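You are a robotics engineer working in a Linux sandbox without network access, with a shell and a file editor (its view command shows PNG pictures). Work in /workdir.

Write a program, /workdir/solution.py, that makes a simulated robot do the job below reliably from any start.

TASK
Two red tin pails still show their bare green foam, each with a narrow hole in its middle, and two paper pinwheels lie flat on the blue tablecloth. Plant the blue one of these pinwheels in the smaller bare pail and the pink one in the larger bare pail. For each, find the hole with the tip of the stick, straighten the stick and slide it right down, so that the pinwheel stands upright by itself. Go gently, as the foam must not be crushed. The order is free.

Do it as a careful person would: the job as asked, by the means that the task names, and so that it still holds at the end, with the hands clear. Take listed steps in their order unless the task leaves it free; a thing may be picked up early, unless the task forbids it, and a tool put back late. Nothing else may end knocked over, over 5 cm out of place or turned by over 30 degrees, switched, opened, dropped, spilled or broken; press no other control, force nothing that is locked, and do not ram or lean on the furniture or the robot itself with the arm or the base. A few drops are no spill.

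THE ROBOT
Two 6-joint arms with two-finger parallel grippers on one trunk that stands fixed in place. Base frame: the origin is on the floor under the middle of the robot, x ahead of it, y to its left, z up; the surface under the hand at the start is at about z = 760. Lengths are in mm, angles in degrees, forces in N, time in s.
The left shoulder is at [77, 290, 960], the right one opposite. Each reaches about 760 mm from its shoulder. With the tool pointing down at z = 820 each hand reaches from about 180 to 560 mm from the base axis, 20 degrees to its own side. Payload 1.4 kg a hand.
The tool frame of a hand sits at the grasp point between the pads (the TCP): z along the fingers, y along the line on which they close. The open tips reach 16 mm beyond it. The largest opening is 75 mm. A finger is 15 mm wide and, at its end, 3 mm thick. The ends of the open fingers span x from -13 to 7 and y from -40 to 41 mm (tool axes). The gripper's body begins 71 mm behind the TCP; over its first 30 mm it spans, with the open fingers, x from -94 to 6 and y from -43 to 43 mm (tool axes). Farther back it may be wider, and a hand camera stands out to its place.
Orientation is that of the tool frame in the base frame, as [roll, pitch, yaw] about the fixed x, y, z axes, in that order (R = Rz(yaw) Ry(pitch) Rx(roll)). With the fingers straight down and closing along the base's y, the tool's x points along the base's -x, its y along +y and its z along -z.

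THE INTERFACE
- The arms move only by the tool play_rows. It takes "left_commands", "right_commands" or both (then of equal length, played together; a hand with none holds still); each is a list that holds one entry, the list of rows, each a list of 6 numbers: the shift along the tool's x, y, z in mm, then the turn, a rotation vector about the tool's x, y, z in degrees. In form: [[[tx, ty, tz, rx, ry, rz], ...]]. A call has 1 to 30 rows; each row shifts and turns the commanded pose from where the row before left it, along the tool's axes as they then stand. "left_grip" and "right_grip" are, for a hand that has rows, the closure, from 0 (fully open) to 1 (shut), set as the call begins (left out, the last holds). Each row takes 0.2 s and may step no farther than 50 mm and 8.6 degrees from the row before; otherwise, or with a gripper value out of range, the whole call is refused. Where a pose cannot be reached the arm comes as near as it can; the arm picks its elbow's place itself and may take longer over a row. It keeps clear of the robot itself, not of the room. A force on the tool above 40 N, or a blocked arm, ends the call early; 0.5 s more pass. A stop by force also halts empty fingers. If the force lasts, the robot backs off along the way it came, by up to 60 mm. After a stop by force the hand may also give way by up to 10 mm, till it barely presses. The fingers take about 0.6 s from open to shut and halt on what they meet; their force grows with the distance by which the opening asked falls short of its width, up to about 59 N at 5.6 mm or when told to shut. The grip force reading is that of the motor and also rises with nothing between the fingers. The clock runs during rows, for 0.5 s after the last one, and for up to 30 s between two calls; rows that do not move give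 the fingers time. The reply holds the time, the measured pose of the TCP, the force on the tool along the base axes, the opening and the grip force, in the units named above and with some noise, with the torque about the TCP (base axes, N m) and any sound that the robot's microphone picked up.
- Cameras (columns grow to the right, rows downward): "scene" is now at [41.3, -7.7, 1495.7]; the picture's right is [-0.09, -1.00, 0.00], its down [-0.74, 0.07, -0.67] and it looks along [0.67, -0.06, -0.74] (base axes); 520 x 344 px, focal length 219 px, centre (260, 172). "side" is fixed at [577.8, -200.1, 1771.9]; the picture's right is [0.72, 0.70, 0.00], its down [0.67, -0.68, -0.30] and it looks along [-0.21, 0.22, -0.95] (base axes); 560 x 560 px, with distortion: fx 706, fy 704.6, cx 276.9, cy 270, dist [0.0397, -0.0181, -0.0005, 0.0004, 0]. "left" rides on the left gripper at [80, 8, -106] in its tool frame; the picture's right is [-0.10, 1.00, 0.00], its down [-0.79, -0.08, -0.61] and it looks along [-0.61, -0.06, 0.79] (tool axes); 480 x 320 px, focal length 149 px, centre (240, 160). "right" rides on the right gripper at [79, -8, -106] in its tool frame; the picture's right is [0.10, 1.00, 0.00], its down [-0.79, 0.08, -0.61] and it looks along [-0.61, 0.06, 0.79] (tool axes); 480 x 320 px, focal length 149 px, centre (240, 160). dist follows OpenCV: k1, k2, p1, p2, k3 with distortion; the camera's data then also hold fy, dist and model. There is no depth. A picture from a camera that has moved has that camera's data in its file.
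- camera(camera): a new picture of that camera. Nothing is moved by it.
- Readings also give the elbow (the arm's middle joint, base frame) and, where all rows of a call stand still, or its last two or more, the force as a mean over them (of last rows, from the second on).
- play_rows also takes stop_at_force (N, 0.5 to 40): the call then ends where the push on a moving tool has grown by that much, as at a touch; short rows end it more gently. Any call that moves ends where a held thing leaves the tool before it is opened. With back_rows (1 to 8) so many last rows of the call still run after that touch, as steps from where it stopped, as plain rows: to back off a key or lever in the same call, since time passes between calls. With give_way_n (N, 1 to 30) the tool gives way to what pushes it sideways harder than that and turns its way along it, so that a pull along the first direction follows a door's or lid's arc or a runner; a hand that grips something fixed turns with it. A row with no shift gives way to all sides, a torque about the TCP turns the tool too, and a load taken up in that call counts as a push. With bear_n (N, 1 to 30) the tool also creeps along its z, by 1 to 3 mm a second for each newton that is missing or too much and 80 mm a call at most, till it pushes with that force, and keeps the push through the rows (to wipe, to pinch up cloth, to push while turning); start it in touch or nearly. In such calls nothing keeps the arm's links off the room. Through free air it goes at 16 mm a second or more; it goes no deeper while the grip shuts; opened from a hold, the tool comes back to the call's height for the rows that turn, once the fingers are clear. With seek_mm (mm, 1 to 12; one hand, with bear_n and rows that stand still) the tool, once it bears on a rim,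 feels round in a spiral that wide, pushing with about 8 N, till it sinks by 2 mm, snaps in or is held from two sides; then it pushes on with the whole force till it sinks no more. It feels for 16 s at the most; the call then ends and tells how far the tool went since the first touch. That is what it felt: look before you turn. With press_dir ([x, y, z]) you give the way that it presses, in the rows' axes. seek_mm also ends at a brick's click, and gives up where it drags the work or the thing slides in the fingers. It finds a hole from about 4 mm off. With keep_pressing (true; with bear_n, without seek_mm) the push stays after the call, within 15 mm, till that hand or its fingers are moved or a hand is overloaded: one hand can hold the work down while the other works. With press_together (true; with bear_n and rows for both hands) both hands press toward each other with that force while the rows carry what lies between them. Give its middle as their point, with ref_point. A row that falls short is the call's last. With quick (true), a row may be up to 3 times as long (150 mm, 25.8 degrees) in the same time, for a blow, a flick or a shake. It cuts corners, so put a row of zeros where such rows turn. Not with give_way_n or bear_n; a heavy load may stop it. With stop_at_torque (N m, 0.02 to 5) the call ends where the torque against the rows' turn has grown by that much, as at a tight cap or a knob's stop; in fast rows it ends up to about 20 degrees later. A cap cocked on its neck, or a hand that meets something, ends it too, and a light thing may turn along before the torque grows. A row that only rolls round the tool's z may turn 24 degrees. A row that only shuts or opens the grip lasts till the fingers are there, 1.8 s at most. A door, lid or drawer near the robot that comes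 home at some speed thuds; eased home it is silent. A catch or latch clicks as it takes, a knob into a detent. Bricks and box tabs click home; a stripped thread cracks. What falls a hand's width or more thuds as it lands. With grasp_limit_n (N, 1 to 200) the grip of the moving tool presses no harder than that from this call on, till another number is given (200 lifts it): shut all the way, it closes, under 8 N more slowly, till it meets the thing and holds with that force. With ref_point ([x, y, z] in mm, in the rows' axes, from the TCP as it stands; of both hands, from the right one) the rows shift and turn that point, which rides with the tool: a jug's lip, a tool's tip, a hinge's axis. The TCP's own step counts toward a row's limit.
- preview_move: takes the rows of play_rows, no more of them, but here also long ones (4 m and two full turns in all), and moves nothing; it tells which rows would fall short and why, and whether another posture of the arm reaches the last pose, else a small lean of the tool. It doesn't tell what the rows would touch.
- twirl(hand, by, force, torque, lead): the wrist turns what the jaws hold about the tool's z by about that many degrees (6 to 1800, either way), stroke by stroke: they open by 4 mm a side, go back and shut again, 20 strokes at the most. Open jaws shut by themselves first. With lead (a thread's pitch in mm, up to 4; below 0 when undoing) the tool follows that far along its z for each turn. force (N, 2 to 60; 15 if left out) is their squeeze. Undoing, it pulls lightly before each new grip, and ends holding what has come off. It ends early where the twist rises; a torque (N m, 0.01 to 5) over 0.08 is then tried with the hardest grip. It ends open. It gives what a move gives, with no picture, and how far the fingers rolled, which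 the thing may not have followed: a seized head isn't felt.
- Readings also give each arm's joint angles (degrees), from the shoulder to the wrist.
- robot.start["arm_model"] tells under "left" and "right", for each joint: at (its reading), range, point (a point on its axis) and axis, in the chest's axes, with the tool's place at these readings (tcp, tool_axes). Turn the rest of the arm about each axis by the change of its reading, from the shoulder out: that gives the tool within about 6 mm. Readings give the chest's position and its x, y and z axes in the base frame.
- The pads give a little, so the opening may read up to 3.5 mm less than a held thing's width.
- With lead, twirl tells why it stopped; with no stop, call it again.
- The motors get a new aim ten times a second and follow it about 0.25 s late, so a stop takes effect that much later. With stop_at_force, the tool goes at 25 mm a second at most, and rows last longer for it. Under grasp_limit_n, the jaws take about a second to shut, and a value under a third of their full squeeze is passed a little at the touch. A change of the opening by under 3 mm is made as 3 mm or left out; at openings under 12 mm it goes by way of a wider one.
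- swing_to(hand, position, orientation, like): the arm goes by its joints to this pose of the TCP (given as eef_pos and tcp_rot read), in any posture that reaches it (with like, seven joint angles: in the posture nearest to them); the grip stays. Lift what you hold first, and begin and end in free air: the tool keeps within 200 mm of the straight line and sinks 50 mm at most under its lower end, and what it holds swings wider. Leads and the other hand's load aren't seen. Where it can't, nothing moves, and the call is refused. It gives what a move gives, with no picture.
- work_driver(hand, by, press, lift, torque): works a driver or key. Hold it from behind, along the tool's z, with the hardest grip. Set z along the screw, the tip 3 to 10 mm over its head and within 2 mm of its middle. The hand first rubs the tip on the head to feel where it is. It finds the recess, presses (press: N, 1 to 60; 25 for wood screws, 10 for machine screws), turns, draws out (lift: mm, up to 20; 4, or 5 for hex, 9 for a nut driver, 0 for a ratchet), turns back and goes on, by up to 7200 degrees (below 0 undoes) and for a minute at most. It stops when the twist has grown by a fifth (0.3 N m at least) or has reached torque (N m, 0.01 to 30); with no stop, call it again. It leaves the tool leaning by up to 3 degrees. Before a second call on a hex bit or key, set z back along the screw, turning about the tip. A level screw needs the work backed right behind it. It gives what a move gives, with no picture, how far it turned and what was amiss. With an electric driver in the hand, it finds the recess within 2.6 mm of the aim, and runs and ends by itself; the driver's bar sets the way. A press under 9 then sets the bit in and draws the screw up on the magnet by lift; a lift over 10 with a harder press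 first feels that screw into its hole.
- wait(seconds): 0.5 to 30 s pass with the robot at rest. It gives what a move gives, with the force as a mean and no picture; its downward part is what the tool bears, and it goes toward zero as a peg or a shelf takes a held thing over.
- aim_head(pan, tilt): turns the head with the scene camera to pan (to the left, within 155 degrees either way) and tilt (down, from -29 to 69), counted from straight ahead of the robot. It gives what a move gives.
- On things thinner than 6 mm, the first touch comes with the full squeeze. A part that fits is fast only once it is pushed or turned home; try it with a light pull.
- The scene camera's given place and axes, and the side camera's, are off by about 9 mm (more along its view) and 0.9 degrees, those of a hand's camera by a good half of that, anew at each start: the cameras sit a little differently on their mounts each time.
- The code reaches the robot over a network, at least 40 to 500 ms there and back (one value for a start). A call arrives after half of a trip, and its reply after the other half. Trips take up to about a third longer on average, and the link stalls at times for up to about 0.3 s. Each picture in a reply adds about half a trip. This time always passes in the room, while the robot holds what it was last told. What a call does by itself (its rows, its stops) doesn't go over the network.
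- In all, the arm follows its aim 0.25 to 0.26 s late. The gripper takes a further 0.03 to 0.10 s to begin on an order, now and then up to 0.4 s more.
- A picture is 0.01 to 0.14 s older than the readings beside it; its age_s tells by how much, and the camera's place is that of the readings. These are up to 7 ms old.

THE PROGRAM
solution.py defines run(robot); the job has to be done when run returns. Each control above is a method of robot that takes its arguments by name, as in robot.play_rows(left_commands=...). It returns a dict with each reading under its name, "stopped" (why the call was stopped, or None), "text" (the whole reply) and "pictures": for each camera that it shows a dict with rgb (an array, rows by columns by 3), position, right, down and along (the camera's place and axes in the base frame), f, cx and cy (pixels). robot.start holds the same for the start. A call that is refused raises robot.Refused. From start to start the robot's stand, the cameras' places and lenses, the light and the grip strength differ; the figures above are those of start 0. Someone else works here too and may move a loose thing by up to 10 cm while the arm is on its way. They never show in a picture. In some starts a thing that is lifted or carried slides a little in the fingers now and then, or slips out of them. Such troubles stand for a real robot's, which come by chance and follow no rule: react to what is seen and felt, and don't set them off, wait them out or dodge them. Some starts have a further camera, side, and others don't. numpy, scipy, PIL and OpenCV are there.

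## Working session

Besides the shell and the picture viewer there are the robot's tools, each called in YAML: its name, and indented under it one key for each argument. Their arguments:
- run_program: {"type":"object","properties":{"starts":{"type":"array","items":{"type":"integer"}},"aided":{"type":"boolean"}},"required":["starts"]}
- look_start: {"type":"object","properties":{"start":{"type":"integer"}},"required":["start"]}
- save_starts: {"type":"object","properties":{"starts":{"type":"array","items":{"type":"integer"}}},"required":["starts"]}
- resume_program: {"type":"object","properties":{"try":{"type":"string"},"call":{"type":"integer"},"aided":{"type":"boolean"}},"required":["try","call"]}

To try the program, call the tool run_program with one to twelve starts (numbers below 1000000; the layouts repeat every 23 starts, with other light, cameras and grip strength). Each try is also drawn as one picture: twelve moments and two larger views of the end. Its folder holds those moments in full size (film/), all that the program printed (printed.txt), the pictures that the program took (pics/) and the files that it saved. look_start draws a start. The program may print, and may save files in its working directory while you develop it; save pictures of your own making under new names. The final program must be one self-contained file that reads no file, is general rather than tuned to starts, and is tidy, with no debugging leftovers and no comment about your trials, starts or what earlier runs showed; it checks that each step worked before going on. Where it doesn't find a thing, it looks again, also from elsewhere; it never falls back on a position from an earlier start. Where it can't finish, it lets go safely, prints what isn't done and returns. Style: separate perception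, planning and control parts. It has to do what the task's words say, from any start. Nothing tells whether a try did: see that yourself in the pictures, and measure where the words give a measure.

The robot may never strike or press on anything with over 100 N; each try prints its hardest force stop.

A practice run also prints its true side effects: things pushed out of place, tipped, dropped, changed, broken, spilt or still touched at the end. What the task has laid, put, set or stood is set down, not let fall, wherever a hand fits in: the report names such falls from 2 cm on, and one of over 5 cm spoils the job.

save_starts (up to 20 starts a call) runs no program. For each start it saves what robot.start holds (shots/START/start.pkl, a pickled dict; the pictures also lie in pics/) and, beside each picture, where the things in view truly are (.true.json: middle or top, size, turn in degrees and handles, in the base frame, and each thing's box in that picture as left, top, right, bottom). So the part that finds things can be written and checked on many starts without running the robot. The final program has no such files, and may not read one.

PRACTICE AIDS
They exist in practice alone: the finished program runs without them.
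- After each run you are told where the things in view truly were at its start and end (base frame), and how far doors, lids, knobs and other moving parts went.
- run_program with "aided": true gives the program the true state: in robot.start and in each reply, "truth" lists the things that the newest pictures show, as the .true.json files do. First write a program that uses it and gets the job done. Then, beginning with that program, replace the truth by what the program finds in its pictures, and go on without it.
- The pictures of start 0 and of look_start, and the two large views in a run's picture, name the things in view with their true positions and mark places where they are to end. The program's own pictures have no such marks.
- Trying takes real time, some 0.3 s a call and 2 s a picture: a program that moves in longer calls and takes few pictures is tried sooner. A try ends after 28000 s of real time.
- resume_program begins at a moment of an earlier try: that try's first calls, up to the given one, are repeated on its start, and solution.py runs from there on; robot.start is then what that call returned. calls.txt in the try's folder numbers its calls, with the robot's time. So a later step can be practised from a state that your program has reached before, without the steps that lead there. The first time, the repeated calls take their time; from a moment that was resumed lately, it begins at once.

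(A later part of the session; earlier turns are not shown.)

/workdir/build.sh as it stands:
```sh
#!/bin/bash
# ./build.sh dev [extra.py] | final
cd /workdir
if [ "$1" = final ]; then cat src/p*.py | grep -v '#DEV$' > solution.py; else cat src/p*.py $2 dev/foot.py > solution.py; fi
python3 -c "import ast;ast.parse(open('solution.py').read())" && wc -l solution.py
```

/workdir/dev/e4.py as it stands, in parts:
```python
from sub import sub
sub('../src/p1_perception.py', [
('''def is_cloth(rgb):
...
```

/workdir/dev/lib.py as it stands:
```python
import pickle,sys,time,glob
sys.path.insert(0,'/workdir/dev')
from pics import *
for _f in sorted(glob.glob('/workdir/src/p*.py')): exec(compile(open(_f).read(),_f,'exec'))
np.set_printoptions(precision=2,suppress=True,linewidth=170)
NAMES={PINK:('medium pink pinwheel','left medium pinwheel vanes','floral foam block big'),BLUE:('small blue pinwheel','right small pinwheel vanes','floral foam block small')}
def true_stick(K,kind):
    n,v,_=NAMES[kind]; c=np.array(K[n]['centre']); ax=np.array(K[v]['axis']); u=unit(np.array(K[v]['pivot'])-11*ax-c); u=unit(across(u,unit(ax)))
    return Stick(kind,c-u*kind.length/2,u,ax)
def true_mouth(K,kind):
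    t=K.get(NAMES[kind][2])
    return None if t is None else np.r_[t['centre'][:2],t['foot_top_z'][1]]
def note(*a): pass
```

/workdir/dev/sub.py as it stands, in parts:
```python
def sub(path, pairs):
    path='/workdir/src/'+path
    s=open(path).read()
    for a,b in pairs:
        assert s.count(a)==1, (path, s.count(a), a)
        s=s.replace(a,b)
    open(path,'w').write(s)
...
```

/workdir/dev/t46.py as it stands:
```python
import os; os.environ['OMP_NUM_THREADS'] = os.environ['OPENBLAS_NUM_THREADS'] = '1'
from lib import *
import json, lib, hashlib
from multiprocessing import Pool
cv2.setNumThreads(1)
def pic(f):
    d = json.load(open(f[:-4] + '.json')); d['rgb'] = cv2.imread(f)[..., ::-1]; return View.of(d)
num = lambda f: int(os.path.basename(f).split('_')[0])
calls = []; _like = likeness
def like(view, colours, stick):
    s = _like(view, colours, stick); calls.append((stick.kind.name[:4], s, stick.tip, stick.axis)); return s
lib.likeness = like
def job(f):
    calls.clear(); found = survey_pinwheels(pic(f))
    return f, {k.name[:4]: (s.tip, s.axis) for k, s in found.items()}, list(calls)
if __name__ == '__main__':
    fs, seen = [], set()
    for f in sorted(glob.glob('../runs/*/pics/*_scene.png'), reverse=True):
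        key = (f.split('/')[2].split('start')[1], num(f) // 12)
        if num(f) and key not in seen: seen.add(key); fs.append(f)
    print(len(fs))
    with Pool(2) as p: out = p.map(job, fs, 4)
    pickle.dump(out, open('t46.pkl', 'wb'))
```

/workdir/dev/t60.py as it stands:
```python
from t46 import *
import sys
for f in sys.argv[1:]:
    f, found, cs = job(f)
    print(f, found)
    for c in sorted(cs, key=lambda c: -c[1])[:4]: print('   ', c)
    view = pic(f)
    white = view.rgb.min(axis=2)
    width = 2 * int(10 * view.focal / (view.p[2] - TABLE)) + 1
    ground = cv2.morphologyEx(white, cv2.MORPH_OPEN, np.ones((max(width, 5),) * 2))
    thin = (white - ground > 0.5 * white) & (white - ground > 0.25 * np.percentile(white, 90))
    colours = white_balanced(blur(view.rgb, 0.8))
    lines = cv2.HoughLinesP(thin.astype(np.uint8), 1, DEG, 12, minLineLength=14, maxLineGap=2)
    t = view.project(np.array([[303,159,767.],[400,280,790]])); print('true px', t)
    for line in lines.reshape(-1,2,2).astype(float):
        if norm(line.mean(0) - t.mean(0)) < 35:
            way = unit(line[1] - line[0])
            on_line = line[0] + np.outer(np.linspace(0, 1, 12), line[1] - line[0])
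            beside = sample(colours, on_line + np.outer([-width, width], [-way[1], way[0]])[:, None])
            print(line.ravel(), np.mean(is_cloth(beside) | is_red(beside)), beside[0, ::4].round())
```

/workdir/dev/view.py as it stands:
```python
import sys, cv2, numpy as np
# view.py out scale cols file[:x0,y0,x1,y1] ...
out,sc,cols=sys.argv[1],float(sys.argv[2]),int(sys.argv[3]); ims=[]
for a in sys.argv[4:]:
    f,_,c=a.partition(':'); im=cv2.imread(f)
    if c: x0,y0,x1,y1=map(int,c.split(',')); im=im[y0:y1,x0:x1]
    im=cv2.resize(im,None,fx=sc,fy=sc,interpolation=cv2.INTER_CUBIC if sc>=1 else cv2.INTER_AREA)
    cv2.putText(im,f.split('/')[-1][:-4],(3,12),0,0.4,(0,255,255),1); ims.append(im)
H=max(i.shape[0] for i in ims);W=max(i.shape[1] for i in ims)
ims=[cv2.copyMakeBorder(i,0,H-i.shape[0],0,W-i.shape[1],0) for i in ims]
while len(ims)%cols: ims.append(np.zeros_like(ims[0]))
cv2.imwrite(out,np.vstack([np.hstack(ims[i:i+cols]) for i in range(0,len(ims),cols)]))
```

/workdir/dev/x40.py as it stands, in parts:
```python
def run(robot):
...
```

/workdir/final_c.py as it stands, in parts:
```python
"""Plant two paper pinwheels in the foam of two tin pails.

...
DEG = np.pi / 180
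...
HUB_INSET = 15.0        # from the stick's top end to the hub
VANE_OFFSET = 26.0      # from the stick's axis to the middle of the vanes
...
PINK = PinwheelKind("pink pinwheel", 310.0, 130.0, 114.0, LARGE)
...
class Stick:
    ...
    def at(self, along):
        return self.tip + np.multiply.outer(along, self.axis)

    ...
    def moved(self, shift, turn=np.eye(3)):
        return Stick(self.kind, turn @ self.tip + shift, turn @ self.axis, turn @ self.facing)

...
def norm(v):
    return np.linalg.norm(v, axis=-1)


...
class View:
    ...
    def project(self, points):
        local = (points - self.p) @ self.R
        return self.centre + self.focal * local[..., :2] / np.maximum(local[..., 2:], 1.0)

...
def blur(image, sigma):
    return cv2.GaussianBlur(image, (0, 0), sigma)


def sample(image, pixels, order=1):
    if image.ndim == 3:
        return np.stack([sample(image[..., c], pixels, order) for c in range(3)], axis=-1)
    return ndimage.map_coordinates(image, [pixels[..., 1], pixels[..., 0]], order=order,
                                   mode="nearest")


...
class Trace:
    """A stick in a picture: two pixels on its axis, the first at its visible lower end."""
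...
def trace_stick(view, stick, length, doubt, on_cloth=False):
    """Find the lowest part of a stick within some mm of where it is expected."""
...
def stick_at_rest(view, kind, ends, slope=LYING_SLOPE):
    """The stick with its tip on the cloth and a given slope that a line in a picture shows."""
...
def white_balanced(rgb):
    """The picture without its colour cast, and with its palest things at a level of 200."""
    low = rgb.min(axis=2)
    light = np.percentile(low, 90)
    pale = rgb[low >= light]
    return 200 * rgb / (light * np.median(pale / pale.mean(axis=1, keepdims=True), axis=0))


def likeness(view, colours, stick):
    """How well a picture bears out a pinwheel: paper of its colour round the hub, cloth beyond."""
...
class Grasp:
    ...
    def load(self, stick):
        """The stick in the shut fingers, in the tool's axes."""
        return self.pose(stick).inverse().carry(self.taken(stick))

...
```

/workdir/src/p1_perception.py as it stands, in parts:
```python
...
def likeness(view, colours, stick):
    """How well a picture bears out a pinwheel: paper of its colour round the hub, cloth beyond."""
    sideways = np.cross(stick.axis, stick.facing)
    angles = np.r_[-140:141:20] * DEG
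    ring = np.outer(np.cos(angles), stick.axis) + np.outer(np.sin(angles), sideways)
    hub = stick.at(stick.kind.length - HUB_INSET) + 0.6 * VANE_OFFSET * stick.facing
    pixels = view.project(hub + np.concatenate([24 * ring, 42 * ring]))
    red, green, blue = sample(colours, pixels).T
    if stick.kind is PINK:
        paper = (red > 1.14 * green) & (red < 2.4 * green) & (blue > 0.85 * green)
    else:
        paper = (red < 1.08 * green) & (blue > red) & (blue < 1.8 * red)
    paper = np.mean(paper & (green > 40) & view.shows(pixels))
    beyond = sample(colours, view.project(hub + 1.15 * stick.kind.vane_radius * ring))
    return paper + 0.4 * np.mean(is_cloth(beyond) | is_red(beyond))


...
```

```bash
cd /workdir/dev && cat > t61.py <<'E'
from t46 import *
import sys
for f, line in (('077', [193,200,220,222]), ('079', [239,159,254,187])):
    view = pic(f'../runs/041_start6217/pics/{f}_scene.png'); line = np.array(line, float).reshape(2,2)
    colours = white_balanced(blur(view.rgb, 0.8))
    for ends in (line, line[::-1]):
        trace = Trace(ends, False, 0.0)
        for _ in range(2):
            if trace:
                rough = stick_at_rest(view, PINK, trace.ends)
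                trace = trace_stick(view, rough.moved(-60 * rough.axis), 220, 10, on_cloth=True)
                print(rough.tip, rough.axis, trace)
        if trace:
            stick = stick_at_rest(view, PINK, trace.ends)
            print([_like(view, colours, stick.moved(-h*stick.axis)) for h in (0,20,40)] if 0 else [lib.likeness(view, colours, stick.moved(-h*stick.axis)) for h in (0,20,40)])
            sideways = np.cross(stick.axis, stick.facing)
            angles = np.r_[-140:141:20] * DEG
            ring = np.outer(np.cos(angles), stick.axis) + np.outer(np.sin(angles), sideways)
            hub = stick.at(stick.kind.length - HUB_INSET) + 0.6 * VANE_OFFSET * stick.facing
            pixels = view.project(hub + np.concatenate([24 * ring, 42 * ring]))
            print(sample(colours, pixels).round()[::3].tolist(), sample(view.rgb, pixels).round()[::3].tolist())
E
python3 t61.py
```

```text
[398.6  270.53 764.  ] [-0.62 -0.76  0.18] Trace(ends=array([[193.07, 199.33],
       [217.89, 220.79]]), tip_seen=True, cover=np.float64(0.75))
[401.62 270.85 764.  ] [-0.64 -0.75  0.18] Trace(ends=array([[193.07, 199.31],
       [217.69, 220.63]]), tip_seen=True, cover=np.float64(0.75))
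[np.float64(0.16666666666666666), np.float64(0.19333333333333336), np.float64(0.18666666666666668)]
[[95.0, 111.0, 146.0], [179.0, 149.0, 116.0], [161.0, 133.0, 101.0], [25.0, 80.0, 146.0], [21.0, 80.0, 151.0], [158.0, 151.0, 158.0], [144.0, 121.0, 100.0], [143.0, 120.0, 99.0], [27.0, 70.0, 129.0], [21.0, 85.0, 156.0]] [[88.0, 102.0, 132.0], [181.0, 150.0, 110.0], [161.0, 130.0, 92.0], [24.0, 80.0, 139.0], [21.0, 80.0, 142.0], [172.0, 158.0, 153.0], [153.0, 128.0, 101.0], [156.0, 130.0, 104.0], [23.0, 69.0, 123.0], [21.0, 85.0, 148.0]]
[305.56 149.8  764.  ] [0.58 0.8  0.18] Trace(ends=array([[219.57, 222.26],
       [192.17, 198.53]]), tip_seen=True, cover=np.float64(0.6428571428571429))
[304.52 151.31 764.  ] [0.6  0.78 0.18] Trace(ends=array([[219.57, 222.27],
       [192.08, 198.44]]), tip_seen=True, cover=np.float64(0.6545454545454545))
[np.float64(0.7666666666666666), np.float64(0.74), np.float64(0.7200000000000001)]
[[226.0, 186.0, 178.0], [230.0, 185.0, 177.0], [241.0, 225.0, 224.0], [241.0, 225.0, 222.0], [244.0, 232.0, 231.0], [229.0, 185.0, 178.0], [229.0, 189.0, 182.0], [242.0, 221.0, 219.0], [243.0, 229.0, 227.0], [245.0, 236.0, 237.0]] [[231.0, 185.0, 168.0], [233.0, 184.0, 167.0], [239.0, 219.0, 207.0], [243.0, 224.0, 210.0], [246.0, 230.0, 217.0], [232.0, 184.0, 167.0], [228.0, 186.0, 167.0], [246.0, 221.0, 208.0], [247.0, 230.0, 215.0], [248.0, 236.0, 224.0]]
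[403.38 257.15 764.  ] [-0.69 -0.7   0.18] Trace(ends=array([[233.21, 153.01],
       [254.11, 186.32]]), tip_seen=True, cover=np.float64(0.8571428571428571))
[422.87 292.57 764.  ] [-0.65 -0.74  0.18] Trace(ends=array([[233.05, 152.96],
       [249.07, 178.13]]), tip_seen=True, cover=np.float64(0.65))
[np.float64(0.18666666666666668), np.float64(0.18666666666666668), np.float64(0.21333333333333335)]
[[28.0, 97.0, 181.0], [46.0, 100.0, 172.0], [21.0, 87.0, 167.0], [20.0, 83.0, 161.0], [18.0, 80.0, 160.0], [31.0, 108.0, 195.0], [199.0, 169.0, 136.0], [125.0, 124.0, 142.0], [18.0, 79.0, 157.0], [20.0, 84.0, 167.0]] [[27.0, 93.0, 159.0], [39.0, 94.0, 152.0], [20.0, 84.0, 147.0], [19.0, 79.0, 141.0], [19.0, 77.0, 140.0], [29.0, 101.0, 169.0], [197.0, 161.0, 116.0], [138.0, 130.0, 134.0], [18.0, 77.0, 140.0], [20.0, 80.0, 146.0]]
[304.07 151.03 764.  ] [0.65 0.74 0.18] Trace(ends=array([[254.27, 186.56],
       [235.2 , 156.18]]), tip_seen=True, cover=np.float64(0.660377358490566))
[306.21 150.72 764.  ] [0.6  0.78 0.18] Trace(ends=array([[254.26, 186.56],
       [235.1 , 156.01]]), tip_seen=True, cover=np.float64(0.6792452830188679))
[np.float64(0.7333333333333334), np.float64(0.7733333333333334), np.float64(0.6533333333333333)]
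[[236.0, 207.0, 208.0], [231.0, 187.0, 186.0], [245.0, 234.0, 239.0], [245.0, 233.0, 237.0], [246.0, 238.0, 245.0], [226.0, 183.0, 180.0], [229.0, 190.0, 189.0], [244.0, 227.0, 230.0], [247.0, 237.0, 244.0], [247.0, 244.0, 251.0]] [[236.0, 199.0, 182.0], [230.0, 180.0, 164.0], [242.0, 225.0, 211.0], [245.0, 224.0, 210.0], [246.0, 230.0, 217.0], [223.0, 174.0, 157.0], [227.0, 181.0, 165.0], [242.0, 219.0, 204.0], [247.0, 229.0, 216.0], [247.0, 234.0, 221.0]]
```

```bash
cd /workdir && for r in 027_start1012 027_start1019 027_start5011 032_start2002 032_start2008 037_start3110 037_start3113 037_start3114 041_start6210 041_start6214; do echo $r; grep "survey\|TROUBLE" runs/$r/notes.txt | sed "s/{'[sl][a-z]* pail[^}]*}//; s/ pinwheel//g; s/[()\[]//g; s/\]//g" | cut -c1-150; done
```

```text
027_start1012
  4 survey  {'pink': 448.09, 96.91, 764. , -0.13, 0.98, 0.18, 'blue': 360.67, -98.74, 764. ,  0.08, -0.98, 0.18}
 44 TROUBLE the pink has slid in the fingers
 75 survey  {'pink': 454.71, 119.88, 764. , -0.38, 0.91, 0.18, 'blue': 360.75, -98.71, 764. ,  0.08, -0.98, 0.18}
164 survey  {'pink': 454.66, 119.9 , 764. , -0.38, 0.91, 0.18}
027_start1019
  4 survey  {'blue': 478.83, -88.21, 764. ,  0.08, -0.98, 0.18, 'pink': 566.65, 111.63, 764. , -0.11, 0.98, 0.18}
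 65 TROUBLE the pink has slid in the fingers
 97 survey  {'blue': 478.66, -88.19, 764. ,  0.08, -0.98, 0.18, 'pink': 585.76, 148.03, 764. , -0.33, 0.93, 0.18}
190 survey  {'pink': 585.8 , 148.07, 764. , -0.33, 0.93, 0.18, 'blue': 513.54, 478.37, 764. ,  0.08, -0.98, 0.18}
027_start5011
  4 survey  {'blue':  411.56, -102.22, 764. ,  0.1 , -0.98, 0.18, 'pink': 497.18, 94.31, 764. , -0.14, 0.97, 0.18}
 44 TROUBLE the pink has slid in the fingers
 73 survey  {'blue':  411.58, -102.46, 764. ,  0.1 , -0.98, 0.18, 'pink': 456.77, 114.28, 764. , -0.26, 0.95, 0.18}
176 survey  {'blue':  177.22, -157.91, 764. , -0.04, 0.98, 0.18, 'pink': 456.56, 114.25, 764. , -0.25, 0.95, 0.18}
032_start2002
  4 survey  {'blue': 479.57, -81.29, 764. ,  0.11, -0.98, 0.18, 'pink': 562.09, 134.66, 764. , -0.16, 0.97, 0.18}
 34 TROUBLE the pink has slid in the fingers
 55 survey  {'pink': 567.36, 132.92, 764. , -0.35, 0.92, 0.18, 'blue': 479.6 , -81.28, 764. ,  0.11, -0.98, 0.18}
152 survey  {'pink': 567.34, 132.91, 764. , -0.35, 0.92, 0.18}
032_start2008
  4 survey  {'pink': 536.44, 109.12, 764. , -0.09, 0.98, 0.18, 'blue': 449.17, -86.19, 764. ,  0.07, -0.98, 0.18}
 37 TROUBLE the pink has slid in the fingers
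 63 survey  {'pink': 599.87, 198.07, 764. , -0.55, 0.82, 0.18, 'blue': 449.08, -86.19, 764. ,  0.07, -0.98, 0.18}
217 survey  {'pink': 599.17, 197.81, 764. , -0.54, 0.82, 0.18, 'blue':  718.26, -188.36, 764. ,  0.95, -0.26, 0.18}
225 TROUBLE the left arm was stopped: out of reach
230 survey  {'pink': 599.7 , 198.12, 764. , -0.55, 0.82, 0.18, 'blue':  705.56, -184.72, 764. ,  0.95, -0.26, 0.18}
241 TROUBLE the left arm was stopped: out of reach
246 survey  {'pink': 599.73, 198.21, 764. , -0.55, 0.82, 0.18, 'blue':  716.61, -187.96, 764. ,  0.95, -0.26, 0.18}
255 TROUBLE the left arm was stopped: out of reach
260 survey  {'pink': 599.65, 198.14, 764. , -0.55, 0.82, 0.18, 'blue':  716.94, -188.01, 764. ,  0.95, -0.26, 0.18}
269 TROUBLE the left arm was stopped: out of reach
274 survey  {'pink': 599.66, 198.04, 764. , -0.55, 0.82, 0.18, 'blue':  705.84, -184.88, 764. ,  0.95, -0.26, 0.18}
285 TROUBLE the left arm was stopped: out of reach
290 survey  {'pink': 599.84, 198.2 , 764. , -0.55, 0.82, 0.18, 'blue':  705.43, -184.78, 764. ,  0.95, -0.26, 0.18}
299 TROUBLE the left arm was stopped: out of reach
304 survey  {'pink': 599.03, 197.8 , 764. , -0.54, 0.82, 0.18, 'blue':  705.59, -184.85, 764. ,  0.95, -0.26, 0.18}
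314 TROUBLE the left arm was stopped: out of reach
319 survey  {'pink': 599.78, 198.14, 764. , -0.55, 0.82, 0.18}
328 TROUBLE the left arm was stopped: out of reach
333 survey  {'pink': 599.67, 198.17, 764. , -0.55, 0.82, 0.18, 'blue':  716.82, -188.04, 764. ,  0.95, -0.26, 0.18}
343 TROUBLE the left arm was stopped: out of reach
348 survey  {'pink': 599.84, 198.23, 764. , -0.55, 0.82, 0.18, 'blue':  705.35, -184.71, 764. ,  0.95, -0.26, 0.18}
358 TROUBLE the left arm was stopped: out of reach
363 survey  {'pink': 599.84, 198.13, 764. , -0.55, 0.82, 0.18, 'blue':  717.21, -188.15, 764. ,  0.95, -0.26, 0.18}
372 TROUBLE the left arm was stopped: out of reach
377 survey  {'pink': 599.6 , 198.08, 764. , -0.55, 0.82, 0.18, 'blue':  976.65, -259.12, 764. , -0.95, 0.26, 0.18}
386 TROUBLE the left arm was stopped: out of reach
391 survey  {'pink': 599.64, 198.16, 764. , -0.55, 0.82, 0.18, 'blue':  705.57, -184.67, 764. ,  0.95, -0.26, 0.18}
400 TROUBLE the left arm was stopped: out of reach
405 survey  {'pink': 599.01, 197.86, 764. , -0.54, 0.82, 0.18, 'blue':  719.3 , -188.72, 764. ,  0.95, -0.26, 0.18}
414 TROUBLE the left arm was stopped: out of reach
037_start3110
  4 survey  {'pink': 492.98, 114.84, 764. , -0.11, 0.98, 0.18, 'blue': 403.75, -85.6 , 764. ,  0.08, -0.98, 0.18}
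 32 TROUBLE the pink has slid in the fingers
 54 survey  {'pink': 492.91, 117.92, 764. , -0.15, 0.97, 0.18, 'blue': 404.24, -85.52, 764. ,  0.07, -0.98, 0.18}
324 survey  {'pink': 493.84, 117.97, 764. , -0.17, 0.97, 0.18, 'blue': 923.07, -80.86, 764. , -0.14, 0.97, 0.18}
037_start3113
  4 survey  {'blue': 411.1 , -97.43, 764. ,  0.09, -0.98, 0.18, 'pink': 496. , 99.19, 764. , -0.13, 0.98, 0.18}
112 survey  {'blue': 411.29, -97.38, 764. ,  0.09, -0.98, 0.18}
134 TROUBLE the blue has slid in the fingers
165 survey  {'blue':  415.77, -101.66, 764. ,  0.06, -0.98, 0.18}
037_start3114
  4 survey  {'blue': 377.06, -85.49, 764. ,  0.09, -0.98, 0.18, 'pink': 464.76, 111.35, 764. , -0.11, 0.98, 0.18}
103 survey  {'blue': 376.96, -85.51, 764. ,  0.09, -0.98, 0.18}
125 TROUBLE the blue has slid in the fingers
155 survey  {'blue': 378.5 , -62.74, 764. ,  0.13, -0.98, 0.18}
041_start6210
  4 survey  {'pink': 441.79, 97.37, 764. , -0.11, 0.98, 0.18, 'blue': 353.47, -99.95, 764. ,  0.08, -0.98, 0.18}
 35 TROUBLE the pink has slid in the fingers
 60 survey  {'pink': 388.14, 96.98, 764. , -0.01, 0.98, 0.18, 'blue': 353.39, -99.89, 764. ,  0.08, -0.98, 0.18}
153 survey  {'blue': 870.24, 16.96, 764. , -0.14, -0.97, 0.18, 'pink': 387.9 , 97.02, 764. , -0.01, 0.98, 0.18}
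182 TROUBLE the pink has slid in the fingers
208 survey  {'blue': 870.82, 17.02, 764. , -0.14, -0.97, 0.18, 'pink': 343.72, 94.19, 764. , 0.1 , 0.98, 0.18}
241 TROUBLE the pink has slid in the fingers
265 survey  {'blue': 503.48, 170.52, 764. , 0.62, 0.76, 0.18, 'pink': 331.38, 93.3 , 764. , 0.11, 0.98, 0.18}
041_start6214
  4 survey  {'blue': 471.73, -94.32, 764. ,  0.09, -0.98, 0.18, 'pink': 560.85, 105.22, 764. , -0.13, 0.98, 0.18}
113 survey  {'blue': 471.94, -94.27, 764. ,  0.09, -0.98, 0.18}
135 TROUBLE the blue has slid in the fingers
167 survey  {'blue': 469.71, -94.08, 764. ,  0.11, -0.98, 0.18}
```

```bash
cd /workdir && cp -r src src_041 && cat dev/sub.py && python3 - <<'E'
import sys; sys.path.insert(0,'dev')
from sub import sub
sub('src/p1_perception.py', [("""        paper = (red > 1.14 * green) & (red < 2.4 * green) & (blue > 0.85 * green)
""", """        flush = np.interp(green, [190, 230], [1.14, 1.03])      # bright light washes it out
        paper = (red > flush * green) & (red < 2.4 * green) & (blue > 0.85 * green)
""")])
E
cd dev && python3 t60.py ../runs/041_start6217/pics/0{77,79,81,83,85,87}_scene.png | grep png && time python3 t46.py && python3 t47.py | cut -c1-170
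```

```text
def sub(path, pairs):
    path='/workdir/src/'+path
    s=open(path).read()
    for a,b in pairs:
        assert s.count(a)==1, (path, s.count(a), a)
        s=s.replace(a,b)
    open(path,'w').write(s)
def between(path, a, b, new):
    path='/workdir/src/'+path
    s=open(path).read(); i=s.index(a); j=s.index(b,i) if b else len(s)
    open(path,'w').write(s[:i]+new+s[j:])
../runs/041_start6217/pics/077_scene.png {'blue': (array([ 469.31, -103.16,  764.  ]), array([ 0.09, -0.98,  0.18]))}
../runs/041_start6217/pics/079_scene.png {'blue': (array([ 471.52, -103.75,  764.  ]), array([ 0.09, -0.98,  0.18]))}
../runs/041_start6217/pics/081_scene.png {'blue': (array([ 467.24, -101.69,  764.  ]), array([ 0.1 , -0.98,  0.18]))}
../runs/041_start6217/pics/083_scene.png {'blue': (array([ 469.17, -102.51,  764.  ]), array([ 0.08, -0.98,  0.18]))}
../runs/041_start6217/pics/085_scene.png {'blue': (array([ 474.3 , -105.66,  764.  ]), array([ 0.08, -0.98,  0.18]))}
../runs/041_start6217/pics/087_scene.png {'blue': (array([ 466.33, -102.04,  764.  ]), array([ 0.1 , -0.98,  0.18]))}
395
odd 041_start6217/pics/432_scene.png blue [630.89 183.26 764.  ] [0.77 0.62 0.18]
odd 041_start6217/pics/358_scene.png blue [ 744.9  -214.49  764.  ] [ 0.92 -0.34  0.18]
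odd 041_start6217/pics/346_scene.png blue [ 745.36 -214.7   764.  ] [ 0.92 -0.34  0.18]
odd 041_start6217/pics/334_scene.png blue [ 744.58 -214.78  764.  ] [ 0.92 -0.34  0.18]
odd 041_start6217/pics/274_scene.png blue [ 745.72 -214.8   764.  ] [ 0.92 -0.34  0.18]
odd 041_start6213/pics/126_scene.png pink [ 927.54 -202.97  764.  ] [-0.25  0.95  0.18]
odd 041_start6210/pics/306_scene.png pink [331.38  93.3  764.  ] [0.11 0.98 0.18]
odd 041_start6210/pics/306_scene.png blue [503.48 170.52 764.  ] [0.62 0.76 0.18]
odd 041_start6210/pics/245_scene.png pink [343.72  94.19 764.  ] [0.1  0.98 0.18]
odd 041_start6210/pics/245_scene.png blue [870.82  17.02 764.  ] [-0.14 -0.97  0.18]
odd 041_start6210/pics/185_scene.png blue [870.24  16.96 764.  ] [-0.14 -0.97  0.18]
odd 039_start5064/pics/141_scene.png pink [729.44 108.44 764.  ] [0.97 0.17 0.18]
odd 038_start4210/pics/123_scene.png pink [719.79 109.22 764.  ] [0.97 0.16 0.18]
odd 038_start4207/pics/203_scene.png pink [ 938.05 -180.22  764.  ] [-0.29  0.94  0.18]
odd 038_start4207/pics/143_scene.png pink [659.19 128.92 764.  ] [0.97 0.18 0.18]
odd 036_start3114/pics/779_scene.png blue [486.71 -89.87 764.  ] [-0.21 -0.96  0.18]
odd 034_start2008/pics/294_scene.png pink [452.88 169.58 764.  ] [0.06 0.98 0.18]
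odd 034_start2008/pics/193_scene.png pink [452.86 169.62 764.  ] [0.06 0.98 0.18]
odd 033_start2008/pics/256_scene.png blue [ 705.29 -184.57  764.  ] [ 0.95 -0.26  0.18]
odd 032_start2008/pics/453_scene.png blue [ 719.3  -188.72  764.  ] [ 0.95 -0.26  0.18]
odd 032_start2008/pics/439_scene.png blue [ 705.57 -184.67  764.  ] [ 0.95 -0.26  0.18]
odd 032_start2008/pics/425_scene.png blue [ 715.87 -187.78  764.  ] [ 0.95 -0.26  0.18]
odd 032_start2008/pics/410_scene.png blue [ 717.21 -188.15  764.  ] [ 0.95 -0.26  0.18]
odd 032_start2008/pics/394_scene.png blue [ 705.35 -184.71  764.  ] [ 0.95 -0.26  0.18]
odd 032_start2008/pics/378_scene.png blue [ 716.82 -188.04  764.  ] [ 0.95 -0.26  0.18]
odd 032_start2008/pics/347_scene.png blue [ 705.59 -184.85  764.  ] [ 0.95 -0.26  0.18]
odd 032_start2008/pics/332_scene.png blue [ 705.43 -184.78  764.  ] [ 0.95 -0.26  0.18]
odd 032_start2008/pics/315_scene.png blue [ 705.84 -184.88  764.  ] [ 0.95 -0.26  0.18]
odd 032_start2008/pics/300_scene.png blue [ 716.94 -188.01  764.  ] [ 0.95 -0.26  0.18]
odd 032_start2008/pics/285_scene.png blue [ 716.61 -187.96  764.  ] [ 0.95 -0.26  0.18]
odd 032_start2008/pics/267_scene.png blue [ 705.56 -184.72  764.  ] [ 0.95 -0.26  0.18]
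odd 031_start3/pics/337_scene.png pink [611.16 460.09 764.  ] [ 0.05 -0.98  0.18]
odd 031_start3/pics/320_scene.png pink [610.62 462.59 764.  ] [ 0.04 -0.98  0.18]
odd 031_start3/pics/310_scene.png pink [585.7  464.57 764.  ] [ 0.05 -0.98  0.18]
odd 031_start3/pics/299_scene.png pink [574.08 459.75 764.  ] [ 0.05 -0.98  0.18]
odd 031_start3/pics/286_scene.png pink [610.99 460.6  764.  ] [ 0.05 -0.98  0.18]
odd 031_start3/pics/269_scene.png pink [610.98 459.83 764.  ] [ 0.05 -0.98  0.18]
odd 031_start3/pics/263_scene.png pink [600.66 463.49 764.  ] [ 0.05 -0.98  0.18]
odd 031_start3/pics/234_scene.png pink [611.26 459.76 764.  ] [ 0.05 -0.98  0.18]
odd 031_start3/pics/226_scene.png pink [595.07 452.63 764.  ] [ 0.06 -0.98  0.18]
odd 031_start3/pics/214_scene.png pink [600.53 431.7  764.  ] [ 0.06 -0.98  0.18]
odd 031_start3/pics/198_scene.png pink [611.34 459.52 764.  ] [ 0.05 -0.98  0.18]
odd 031_start3/pics/178_scene.png pink [600.01 431.56 764.  ] [ 0.07 -0.98  0.18]
odd 031_start3/pics/058_scene.png pink [611.12 460.35 764.  ] [ 0.05 -0.98  0.18]
odd 031_start2/pics/158_scene.png pink [379.   119.15 764.  ] [0.58 0.8  0.18]
odd 031_start2/pics/048_scene.png pink [378.98 119.14 764.  ] [0.58 0.8  0.18]
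odd 031_start0/pics/155_scene.png blue [908.53  69.61 764.  ] [-0.21 -0.96  0.18]
odd 024_start21/pics/297_scene.png pink [681.91 108.93 764.  ] [0.97 0.18 0.18]
odd 024_start14/pics/635_scene.png pink [758.41 331.1  764.  ] [-0.7   0.69  0.18]
odd 024_start13/pics/098_scene.png pink [587.12 201.3  764.  ] [-0.53  0.83  0.18]
odd 024_start12/pics/934_scene.png pink [335.24  68.97 764.  ] [0.31 0.93 0.18]
odd 024_start12/pics/862_scene.png pink [376.53  80.83 764.  ] [0.21 0.96 0.18]
odd 023_start8/pics/238_scene.png blue [604.25 169.19 764.  ] [0.71 0.68 0.18]
pink true [1.25 1.25 1.37 1.4 ] false [0.4  0.94 1.21]
    1.21 024_start14/pics/635_scene.png [758.41 331.1 ] [-0.7   0.69]
    1.16 041_start6213/pics/126_scene.png [ 937.56 -241.04] [-0.25  0.95]
    1.01 038_start4210/pics/123_scene.png [700.36 106.03] [0.97 0.16]
    1.01 031_start3/pics/299_scene.png [574.14 459.8 ] [ 0.05 -0.98]
blue true [1.23 1.31 1.4  1.4 ] false [0.57 1.05 1.19]
    1.19 034_start1012/pics/072_scene.png [751.66  45.14] [-0.2   0.96]
    1.16 041_start6210/pics/306_scene.png [503.48 170.52] [0.62 0.76]
    1.16 036_start3108/pics/364_scene.png [503.34 142.8 ] [0.67 0.72]
    1.16 034_start9/pics/076_scene.png [508.32 154.19] [0.69 0.7 ]Traceback (most recent call last):
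  File "<stdin>", line 3, in <module>
  File "/workdir/dev/sub.py", line 3, in sub
    s=open(path).read()
      ~~~~^^^^^^
FileNotFoundError: [Errno 2] No such file or directory: '/workdir/src/src/p1_perception.py'

real	5m27.945s
user	10m18.208s
sys	0m21.849s
```

```bash
cd /workdir && cp dev/t46.pkl dev/t46_base.pkl && python3 - <<'E'
import sys; sys.path.insert(0,'dev')
from sub import sub
sub('p1_perception.py', [("""        paper = (red > 1.14 * green) & (red < 2.4 * green) & (blue > 0.85 * green)
""", """        flush = np.interp(green, [190, 230], [1.14, 1.03])      # bright light washes it out
        paper = (red > flush * green) & (red < 2.4 * green) & (blue > 0.85 * green)
""")])
E
cd dev && python3 t60.py ../runs/041_start6217/pics/0{77,79,81,83,85,87}_scene.png | grep -A1 png && python3 t46.py && python3 - <<'E'
import pickle, numpy as np
np.set_printoptions(precision=2, suppress=True, linewidth=170)
a={f:(x,c) for f,x,c in pickle.load(open('t46_base.pkl','rb'))}; b={f:(x,c) for f,x,c in pickle.load(open('t46.pkl','rb'))}
for f in a:
    x,y=a[f][0].get('pink'),b[f][0].get('pink')
    if (x is None)!=(y is None) or x is not None and np.linalg.norm(x[0]-y[0])>10: print(f[8:],x,y, max(c[1] for c in b[f][1] if c[0]=='pink'))
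E
python3 t47.py | tail -10 | cut -c1-170
```

```text
../runs/041_start6217/pics/077_scene.png {'blue': (array([ 469.31, -103.16,  764.  ]), array([ 0.09, -0.98,  0.18])), 'pink': (array([304.51, 151.33, 764.  ]), array([0.6 , 0.78, 0.18]))}
    ('blue', np.float64(1.4), array([ 469.31, -103.16,  764.  ]), array([ 0.09, -0.98,  0.18]))
--
../runs/041_start6217/pics/079_scene.png {'blue': (array([ 471.52, -103.75,  764.  ]), array([ 0.09, -0.98,  0.18])), 'pink': (array([306.19, 150.73, 764.  ]), array([0.6 , 0.78, 0.18]))}
    ('blue', np.float64(1.4), array([ 471.52, -103.75,  764.  ]), array([ 0.09, -0.98,  0.18]))
--
../runs/041_start6217/pics/081_scene.png {'blue': (array([ 467.24, -101.69,  764.  ]), array([ 0.1 , -0.98,  0.18])), 'pink': (array([302.93, 152.09, 764.  ]), array([0.6 , 0.78, 0.18]))}
    ('blue', np.float64(1.4), array([ 467.24, -101.69,  764.  ]), array([ 0.1 , -0.98,  0.18]))
--
../runs/041_start6217/pics/083_scene.png {'blue': (array([ 469.17, -102.51,  764.  ]), array([ 0.08, -0.98,  0.18]))}
    ('blue', np.float64(1.4), array([ 469.17, -102.51,  764.  ]), array([ 0.08, -0.98,  0.18]))
--
../runs/041_start6217/pics/085_scene.png {'blue': (array([ 474.3 , -105.66,  764.  ]), array([ 0.08, -0.98,  0.18]))}
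    ('blue', np.float64(1.3733333333333333), array([ 474.3 , -105.66,  764.  ]), array([ 0.08, -0.98,  0.18]))
--
../runs/041_start6217/pics/087_scene.png {'blue': (array([ 466.33, -102.04,  764.  ]), array([ 0.1 , -0.98,  0.18])), 'pink': (array([301.47, 151.64, 764.  ]), array([0.6 , 0.78, 0.18]))}
    ('blue', np.float64(1.4), array([ 466.7 , -101.94,  764.  ]), array([ 0.09, -0.98,  0.18]))
395
042_start6217/pics/097_scene.png None (array([303.47, 154.52, 764.  ]), array([0.61, 0.77, 0.18])) 1.4
042_start6217/pics/094_scene.png None (array([303.5 , 154.54, 764.  ]), array([0.61, 0.77, 0.18])) 1.4
042_start6217/pics/082_scene.png None (array([303.86, 154.8 , 764.  ]), array([0.61, 0.77, 0.18])) 1.2666666666666666
041_start6217/pics/432_scene.png None (array([301.62, 152.03, 764.  ]), array([0.6 , 0.78, 0.18])) 1.12
041_start6212/pics/123_scene.png None (array([681.69, 113.56, 764.  ]), array([0.97, 0.16, 0.18])) 1.0266666666666666
039_start5087/pics/136_scene.png None (array([698.5 ,  92.31, 764.  ]), array([0.98, 0.12, 0.18])) 1.02
039_start5066/pics/128_scene.png None (array([654.36, 133.55, 764.  ]), array([0.96, 0.2 , 0.18])) 1.0533333333333332
039_start5061/pics/185_scene.png None (array([723.78,  86.42, 764.  ]), array([0.98, 0.13, 0.18])) 1.04
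039_start5060/pics/126_scene.png None (array([628.7 , 113.49, 764.  ]), array([0.97, 0.17, 0.18])) 1.0533333333333332
038_start4208/pics/131_scene.png None (array([649.09,  97.45, 764.  ]), array([0.97, 0.16, 0.18])) 1.02
038_start4204/pics/130_scene.png None (array([674.27,  90.52, 764.  ]), array([0.98, 0.12, 0.18])) 0.92
037_start3114/pics/184_scene.png None (array([ 925.56, -195.48,  764.  ]), array([-0.21,  0.96,  0.18])) 1.0733333333333333
037_start3114/pics/125_scene.png None (array([ 926.59, -195.66,  764.  ]), array([-0.22,  0.96,  0.18])) 1.0733333333333333
036_start3114/pics/975_scene.png None (array([ 929.91, -197.5 ,  764.  ]), array([-0.24,  0.95,  0.18])) 1.1
036_start3114/pics/294_scene.png None (array([ 929.9, -197.5,  764. ]), array([-0.24,  0.95,  0.18])) 1.1066666666666667
036_start3110/pics/141_scene.png None (array([ 930.18, -134.47,  764.  ]), array([-0.21,  0.96,  0.18])) 1.06
036_start3108/pics/126_scene.png None (array([ 919.62, -170.7 ,  764.  ]), array([-0.25,  0.95,  0.18])) 1.1266666666666667
036_start3105/pics/128_scene.png None (array([ 885.07, -209.56,  764.  ]), array([-0.11,  0.98,  0.18])) 1.1600000000000001
034_start9/pics/277_scene.png None (array([632.8 , 108.03, 764.  ]), array([0.97, 0.19, 0.18])) 1.02
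032_start2005/pics/131_scene.png None (array([706.35,  99.17, 764.  ]), array([0.98, 0.11, 0.18])) 1.0533333333333332
032_start2003/pics/124_scene.png None (array([677.34, 117.83, 764.  ]), array([0.97, 0.17, 0.18])) 0.9866666666666667
031_start3/pics/335_scene.png None (array([600.79, 431.21, 764.  ]), array([ 0.06, -0.98,  0.18])) 1.04
031_start3/pics/250_scene.png None (array([600.55, 431.96, 764.  ]), array([ 0.06, -0.98,  0.18])) 1.1
031_start3/pics/190_scene.png None (array([595.73, 451.65, 764.  ]), array([ 0.06, -0.98,  0.18])) 0.9933333333333334
027_start77777/pics/431_scene.png None (array([676.45, 103.93, 764.  ]), array([0.97, 0.16, 0.18])) 1.02
024_start20/pics/126_scene.png None (array([663.79, 108.  , 764.  ]), array([0.97, 0.15, 0.18])) 1.0
023_start6/pics/128_scene.png None (array([620.22,  99.72, 764.  ]), array([0.97, 0.15, 0.18])) 1.0266666666666666
022_start3/pics/163_scene.png None (array([590.44, 102.03, 764.  ]), array([0.97, 0.17, 0.18])) 1.0533333333333332
022_start3/pics/155_scene.png None (array([590.43, 101.92, 764.  ]), array([0.97, 0.17, 0.18])) 1.0533333333333332
022_start3/pics/139_scene.png None (array([590.52, 101.92, 764.  ]), array([0.97, 0.17, 0.18])) 1.0533333333333332
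022_start0/pics/127_scene.png None (array([618.07, 108.89, 764.  ]), array([0.97, 0.17, 0.18])) 1.0533333333333332
016_start3/pics/448_scene.png None (array([590.17, 103.13, 764.  ]), array([0.97, 0.17, 0.18])) 1.0533333333333332
016_start0/pics/476_scene.png None (array([617.78, 110.2 , 764.  ]), array([0.97, 0.18, 0.18])) 1.0266666666666666
016_start0/pics/442_scene.png None (array([617.8 , 110.15, 764.  ]), array([0.97, 0.18, 0.18])) 1.0266666666666666
016_start0/pics/400_scene.png None (array([617.79, 110.08, 764.  ]), array([0.97, 0.18, 0.18])) 1.0266666666666666
pink true [1.25 1.31 1.37 1.4 ] false [0.4  1.08 1.24]
    1.24 024_start14/pics/635_scene.png [758.41 331.1 ] [-0.7   0.69]
    1.18 031_start3/pics/263_scene.png [600.66 463.49] [ 0.05 -0.98]
    1.17 031_start3/pics/337_scene.png [611.14 460.07] [ 0.04 -0.98]
    1.17 031_start3/pics/234_scene.png [611.39 459.89] [ 0.04 -0.98]
blue true [1.23 1.31 1.4  1.4 ] false [0.57 1.05 1.19]
    1.19 034_start1012/pics/072_scene.png [751.66  45.14] [-0.2   0.96]
    1.16 041_start6210/pics/306_scene.png [503.48 170.52] [0.62 0.76]
    1.16 036_start3108/pics/364_scene.png [503.34 142.8 ] [0.67 0.72]
    1.16 034_start9/pics/076_scene.png [508.32 154.19] [0.69 0.7 ]
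```

```bash
cd /workdir && sed -n 55,68p runs/041_start6217/calls.txt | cut -c1-140; echo "
REPLAY = ('041_start6217', 60)
" > dev/x41.py && ./build.sh dev dev/x41.py
```

```text
55 85.3 s play_rows
56 86.2 s play_rows
57 87.1 s play_rows
58 89.0 s play_rows
59 94.3 s play_rows
60 101.0 s play_rows
61 102.2 s aim_head
62 102.3 s camera
63 105.2 s aim_head
64 105.3 s camera
65 108.4 s aim_head
66 108.6 s camera
67 111.6 s aim_head
68 111.8 s camera
1685 solution.py
```

resume_program:
  try: "041_start6217"
  call: 60
  aided: true

```text
start 6217: the program ran to its end; ended at 442 s after 256 calls; force stops 0; side effects: none; picture: runs/043_start6217/film.png
truly, at the start (base frame, mm): small blue pinwheel middle [482.0, -240.0, 793.0], turned 5.0 degrees; medium pink pinwheel middle [535.0, 251.0, 797.0], turned -172.0 degrees; right small pinwheel vanes middle [493.0, -372.0, 790.0], turned to 7.3 degrees (shut 0.0, open 360.0); floral foam block middle [630.0, 90.0, 818.0], turned -88.0 degrees; medium tin pail middle [630.0, 90.0, 831.0], turned -90.0 degrees
truly, at the end (base frame, mm): small blue pinwheel middle [655.0, -174.0, 930.0], turned 108.0 degrees; small right foam hole top [653.0, -174.0, 785.0], turned -88.0 degrees; medium pink pinwheel middle [629.0, 90.0, 940.0], turned 95.0 degrees
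truly, parts that move: right small pinwheel vanes turns from 0 (shut) to 360 (open) degrees: 7.3 at the start, 7.3 to 15.6 on the way, 15.6 at the end; left medium pinwheel vanes turns from 0 (shut) to 360 (open) degrees: -26.6 at the start, -81.2 to -26.6 on the way, -81 at the end; left medium pail handle turns from 0 (shut) to 276 (open) degrees: -0 at the start, -0 to -0 on the way, -0 at the end; right small pail handle turns from 0 (shut) to 266 (open) degrees: -0 at the start, -0 to -0 on the way, -0 at the end
```

```bash
cd /workdir && grep -v "steer\|press" runs/043_start6217/notes.txt | cut -c1-200 | head -50; ls runs/043_start6217/pics | grep png | head -20 | tr '\n' ' '
```

```text
 62 survey {'larger pail': ([628.54, 82.6 , 871.87]), 'smaller pail': ([ 647.08, -181.35, 855.52])} {'blue pinwheel': (([ 469.55, -103.27, 764. ]), ([ 0.09, -0.98, 0.18])), 'pink pinwheel': (([304.4 ,
 62 grasp Grasp(side='right', roll=(0.05235987755982989), skew=(0.0), aside=([-3.49, -0.31, 0. ]))
 65 stick [-0.28 13.02 0. ]
 68 stick [4.22 0.16 0. ]
 71 stick [0.22 2.47 0. ]
 80 shut 5.80 [-0.14 2.2 -7.71]
 81 LOAD L 106.5 s 28.8 g [0. 0. 0.] gap 5.8 | TL 94.8 s 29.0 g [ 3.9 -0.6 -7. ]
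 84 LOAD L 106.5 s 28.8 g [-0. 0. 0.] gap 5.8 | TL 96.5 s 28.8 g [ 4.2 -1.1 -7.6]
 87 LOAD L 106.7 s 28.7 g [-0. 0. 0.] gap 5.8 | TL 89.9 s 30.5 g [ 5. 2.7 -8.5]
 88 foam [-2.69 3.82 0. ] 30.00 [ -2.8 4.14 103.91 16.49 61.85 -20.6 ]
 92 watch 5.04 [14.04]
 94 sight [-128.75 -81.78 86.07] [-0.15 0.36] T [-138.6 -91.1 96.3] [-2.2 2.8] m[ 650. -175. 855.] 0
 97 sight [-47.66 -30.18 54.25] [0.07 0.18] T [-57.6 -37.8 62.3] [-2.5 2.3] m[ 650. -175. 855.] 0
100 two [-8.51 -6.05 7.62] L 98.8 s 29.4 g [ 5.6 5. -9.9] gap 5.8 | TL 91.1 s 30.2 g [ 5.3 0.6 -9.2]
100 sight [-17.25 -12.26 35.35] [-2.08 2.07] T [-18.2 -12.1 35.2] [-1.9 2. ] m[ 650. -175. 855.] 0
100 lean [ 5.92 0.76 56.98] [0. 0.]
113 two [-1.58 -1.24 1.68] L 97.4 s 29.2 g [ 6.4 4.8 -11.5] gap 5.8 | TL 92.1 s 30.2 g [ 4.9 0.7 -8.4]
113 sight [-2.65 0.1 17.9 ] [6.72 1.45] T [-2.2 -0.1 16.9] [6.4 0.8] m[ 650. -175. 855.] 0
117 two [ 1.18 1. -1.37] L 98.6 s 29.4 g [ 5.9 4.9 -10.4] gap 5.8 | TL 92.2 s 30.4 g [ 4.8 2. -8.2]
117 sight [-1.33 1.89 6.39] [5.84 0.59] T [-1.2 2.5 6.8] [6. 0.2] m[ 650. -175. 855.] 0
125 ENTER False [ 3.7 1.81 -2.33]
128 two [-0.72 -0.44 0.71] L 98.1 s 28.9 g [ 5.8 4.7 -10.6] gap 5.8 | TL 93.1 s 30.5 g [ 4.4 2.4 -7.4]
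128 sight [-6.13 0.96 27.86] [6.78 0.44] T [-5.2 1.5 26.8] [6. 0.2] m[ 653. -174. 855.] 0
128 lean [ 5.92 0.74 56.98] [-0.21 -0.51]
139 two [-0.54 -0.62 0.76] L 97.2 s 29.8 g [ 7.2 4.6 -12.6] gap 5.8 | TL 92.8 s 30.2 g [ 4.6 2.2 -7.8]
139 sight [-3.23 -0.89 19.26] [5.78 0.8 ] T [-2.7 -1.8 17.8] [5.8 0.7] m[ 653. -174. 855.] 0
147 two [ 1.03 0.84 -1.34] L 98.6 s 29.1 g [ 5.8 5. -10.4] gap 5.8 | TL 93.6 s 30.3 g [ 5. 2.9 -8.5]
147 sight [-1.11 -2.47 7.54] [5.2 1.06] T [-1.7 -1.4 6.6] [5.4 0.2] m[ 653. -174. 855.] 0
154 ENTER False [ 1.56 -1.39 -1.79]
157 two [0.02 0.05 0.05] L 98.6 s 28.6 g [ 5.2 5. -9.6] gap 5.8 | TL 92.8 s 30.3 g [ 5. 2.7 -8.5]
157 sight [-5.95 -3.22 26.77] [6.37 1.11] T [-6.2 -1.5 26.8] [6. 0.2] m[ 655. -174. 855.] 0
157 lean [ 4.94 0.6 57.08] [ 0.69 -0.05]
169 two [ 0.43 0.27 -0.37] L 98.9 s 28.9 g [ 5.3 5.1 -9.6] gap 5.8 | TL 91.8 s 30.1 g [ 5.2 0.9 -8.9]
169 sight [-0.77 -1.83 24.15] [4.28 0.21] T [-0.5 -1.5 24.4] [4.1 0.2] m[ 655. -174. 855.] 0
181 two [ 0.09 0.11 -0.3 ] L 99.1 s 29.5 g [ 5.8 5. -10.3] gap 5.8 | TL 93.1 s 30.2 g [ 5.1 -0.1 -8.8]
181 sight [-1.33 -0.94 5.55] [3.66 0.4 ] T [-0.4 -0.8 5.4] [4.1 0.3] m[ 655. -174. 855.] 0
188 ENTER True [-1.57 0.44 -7.05]
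189 INHOLE True
207 SLIDE 70.00 71.15 3.85 [-0.6 -0.7 1.7] T [ -0.6 0.1 -69. ] [ 0.6 -0.1] m[ 653. -174. 855.] 0
210 DONE blue pinwheel True T [ 0.6 -0.5 -70. ] [0.5 0.2] m[ 653. -174. 855.] 0
215 survey {'larger pail': ([629.01, 82.78, 871.75]), 'smaller pail': ([ 650.36, -180.66, 855.39])} {'pink pinwheel': (([304.43, 151.26, 764. ]), ([0.6 , 0.78, 0.18]))}
215 grasp Grasp(side='left', roll=(-0.15707963267948966), skew=(0.0), aside=([-2.78, 2.13, -0. ]))
218 stick [-11.04 21.77 0. ]
222 stick [-0.46 -0.92 0. ]
225 stick [ 0.35 -3.92 0. ]
234 shut 6.60 [-0.07 1.35 -3.57]
235 LOAD L 115.4 s 29.1 g [ 0. -0. 0.] gap 6.6 | TL 112.5 s 29.8 g [ 3.2 -2.6 -5.7]
238 LOAD L 115.4 s 29.1 g [ 0. -0. 0.] gap 6.5 | TL 114.5 s 29.4 g [ 2.5 -3.8 -4.7]
240 LOAD L 115.5 s 29.0 g [ 0. -0. 0.] gap 6.5 | TL 123.4 s 29.3 g [ 2. 2.9 -3.4]
241 foam [ 1.27 16.92 0. ] -10.00 [ 28.78 2.5 100.71 18.72 106.19 14.2 ]
080_scene.png 084_right.png 087_right.png 091_right.png 102_right.png 106_right.png 110_right.png 111_right.png 116_left.png 118_right.png 122_right.png 124_right.png 125_left.png 138_right.png 139_left.png 143_right.png 144_left.png 155_right.png 156_left.png 166_right.png 
```

```bash
cd /workdir && ls runs/043_start6217/pics | grep png | tr '\n' ' ' | cut -c300-700; python3 - <<'E'
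import glob,subprocess
fs=sorted(glob.glob('runs/043_start6217/pics/*.png')); i=[k for k,f in enumerate(fs) if 'scene' in f][-1]
subprocess.run(['python3','dev/view.py','m.png','1','2']+fs[i+1:i+5])
E
```

```text
ng 176_left.png 186_right.png 187_left.png 199_right.png 200_left.png 212_right.png 213_left.png 221_left.png 240_left.png 244_left.png 250_scene.png 253_left.png 257_left.png 261_left.png 271_left.png 275_left.png 277_left.png 278_left.png 280_left.png 281_left.png 286_right.png 288_left.png 291_left.png 293_left.png 294_right.png 304_left.png 305_right.png 308_left.png 309_right.png 319_right.png
```

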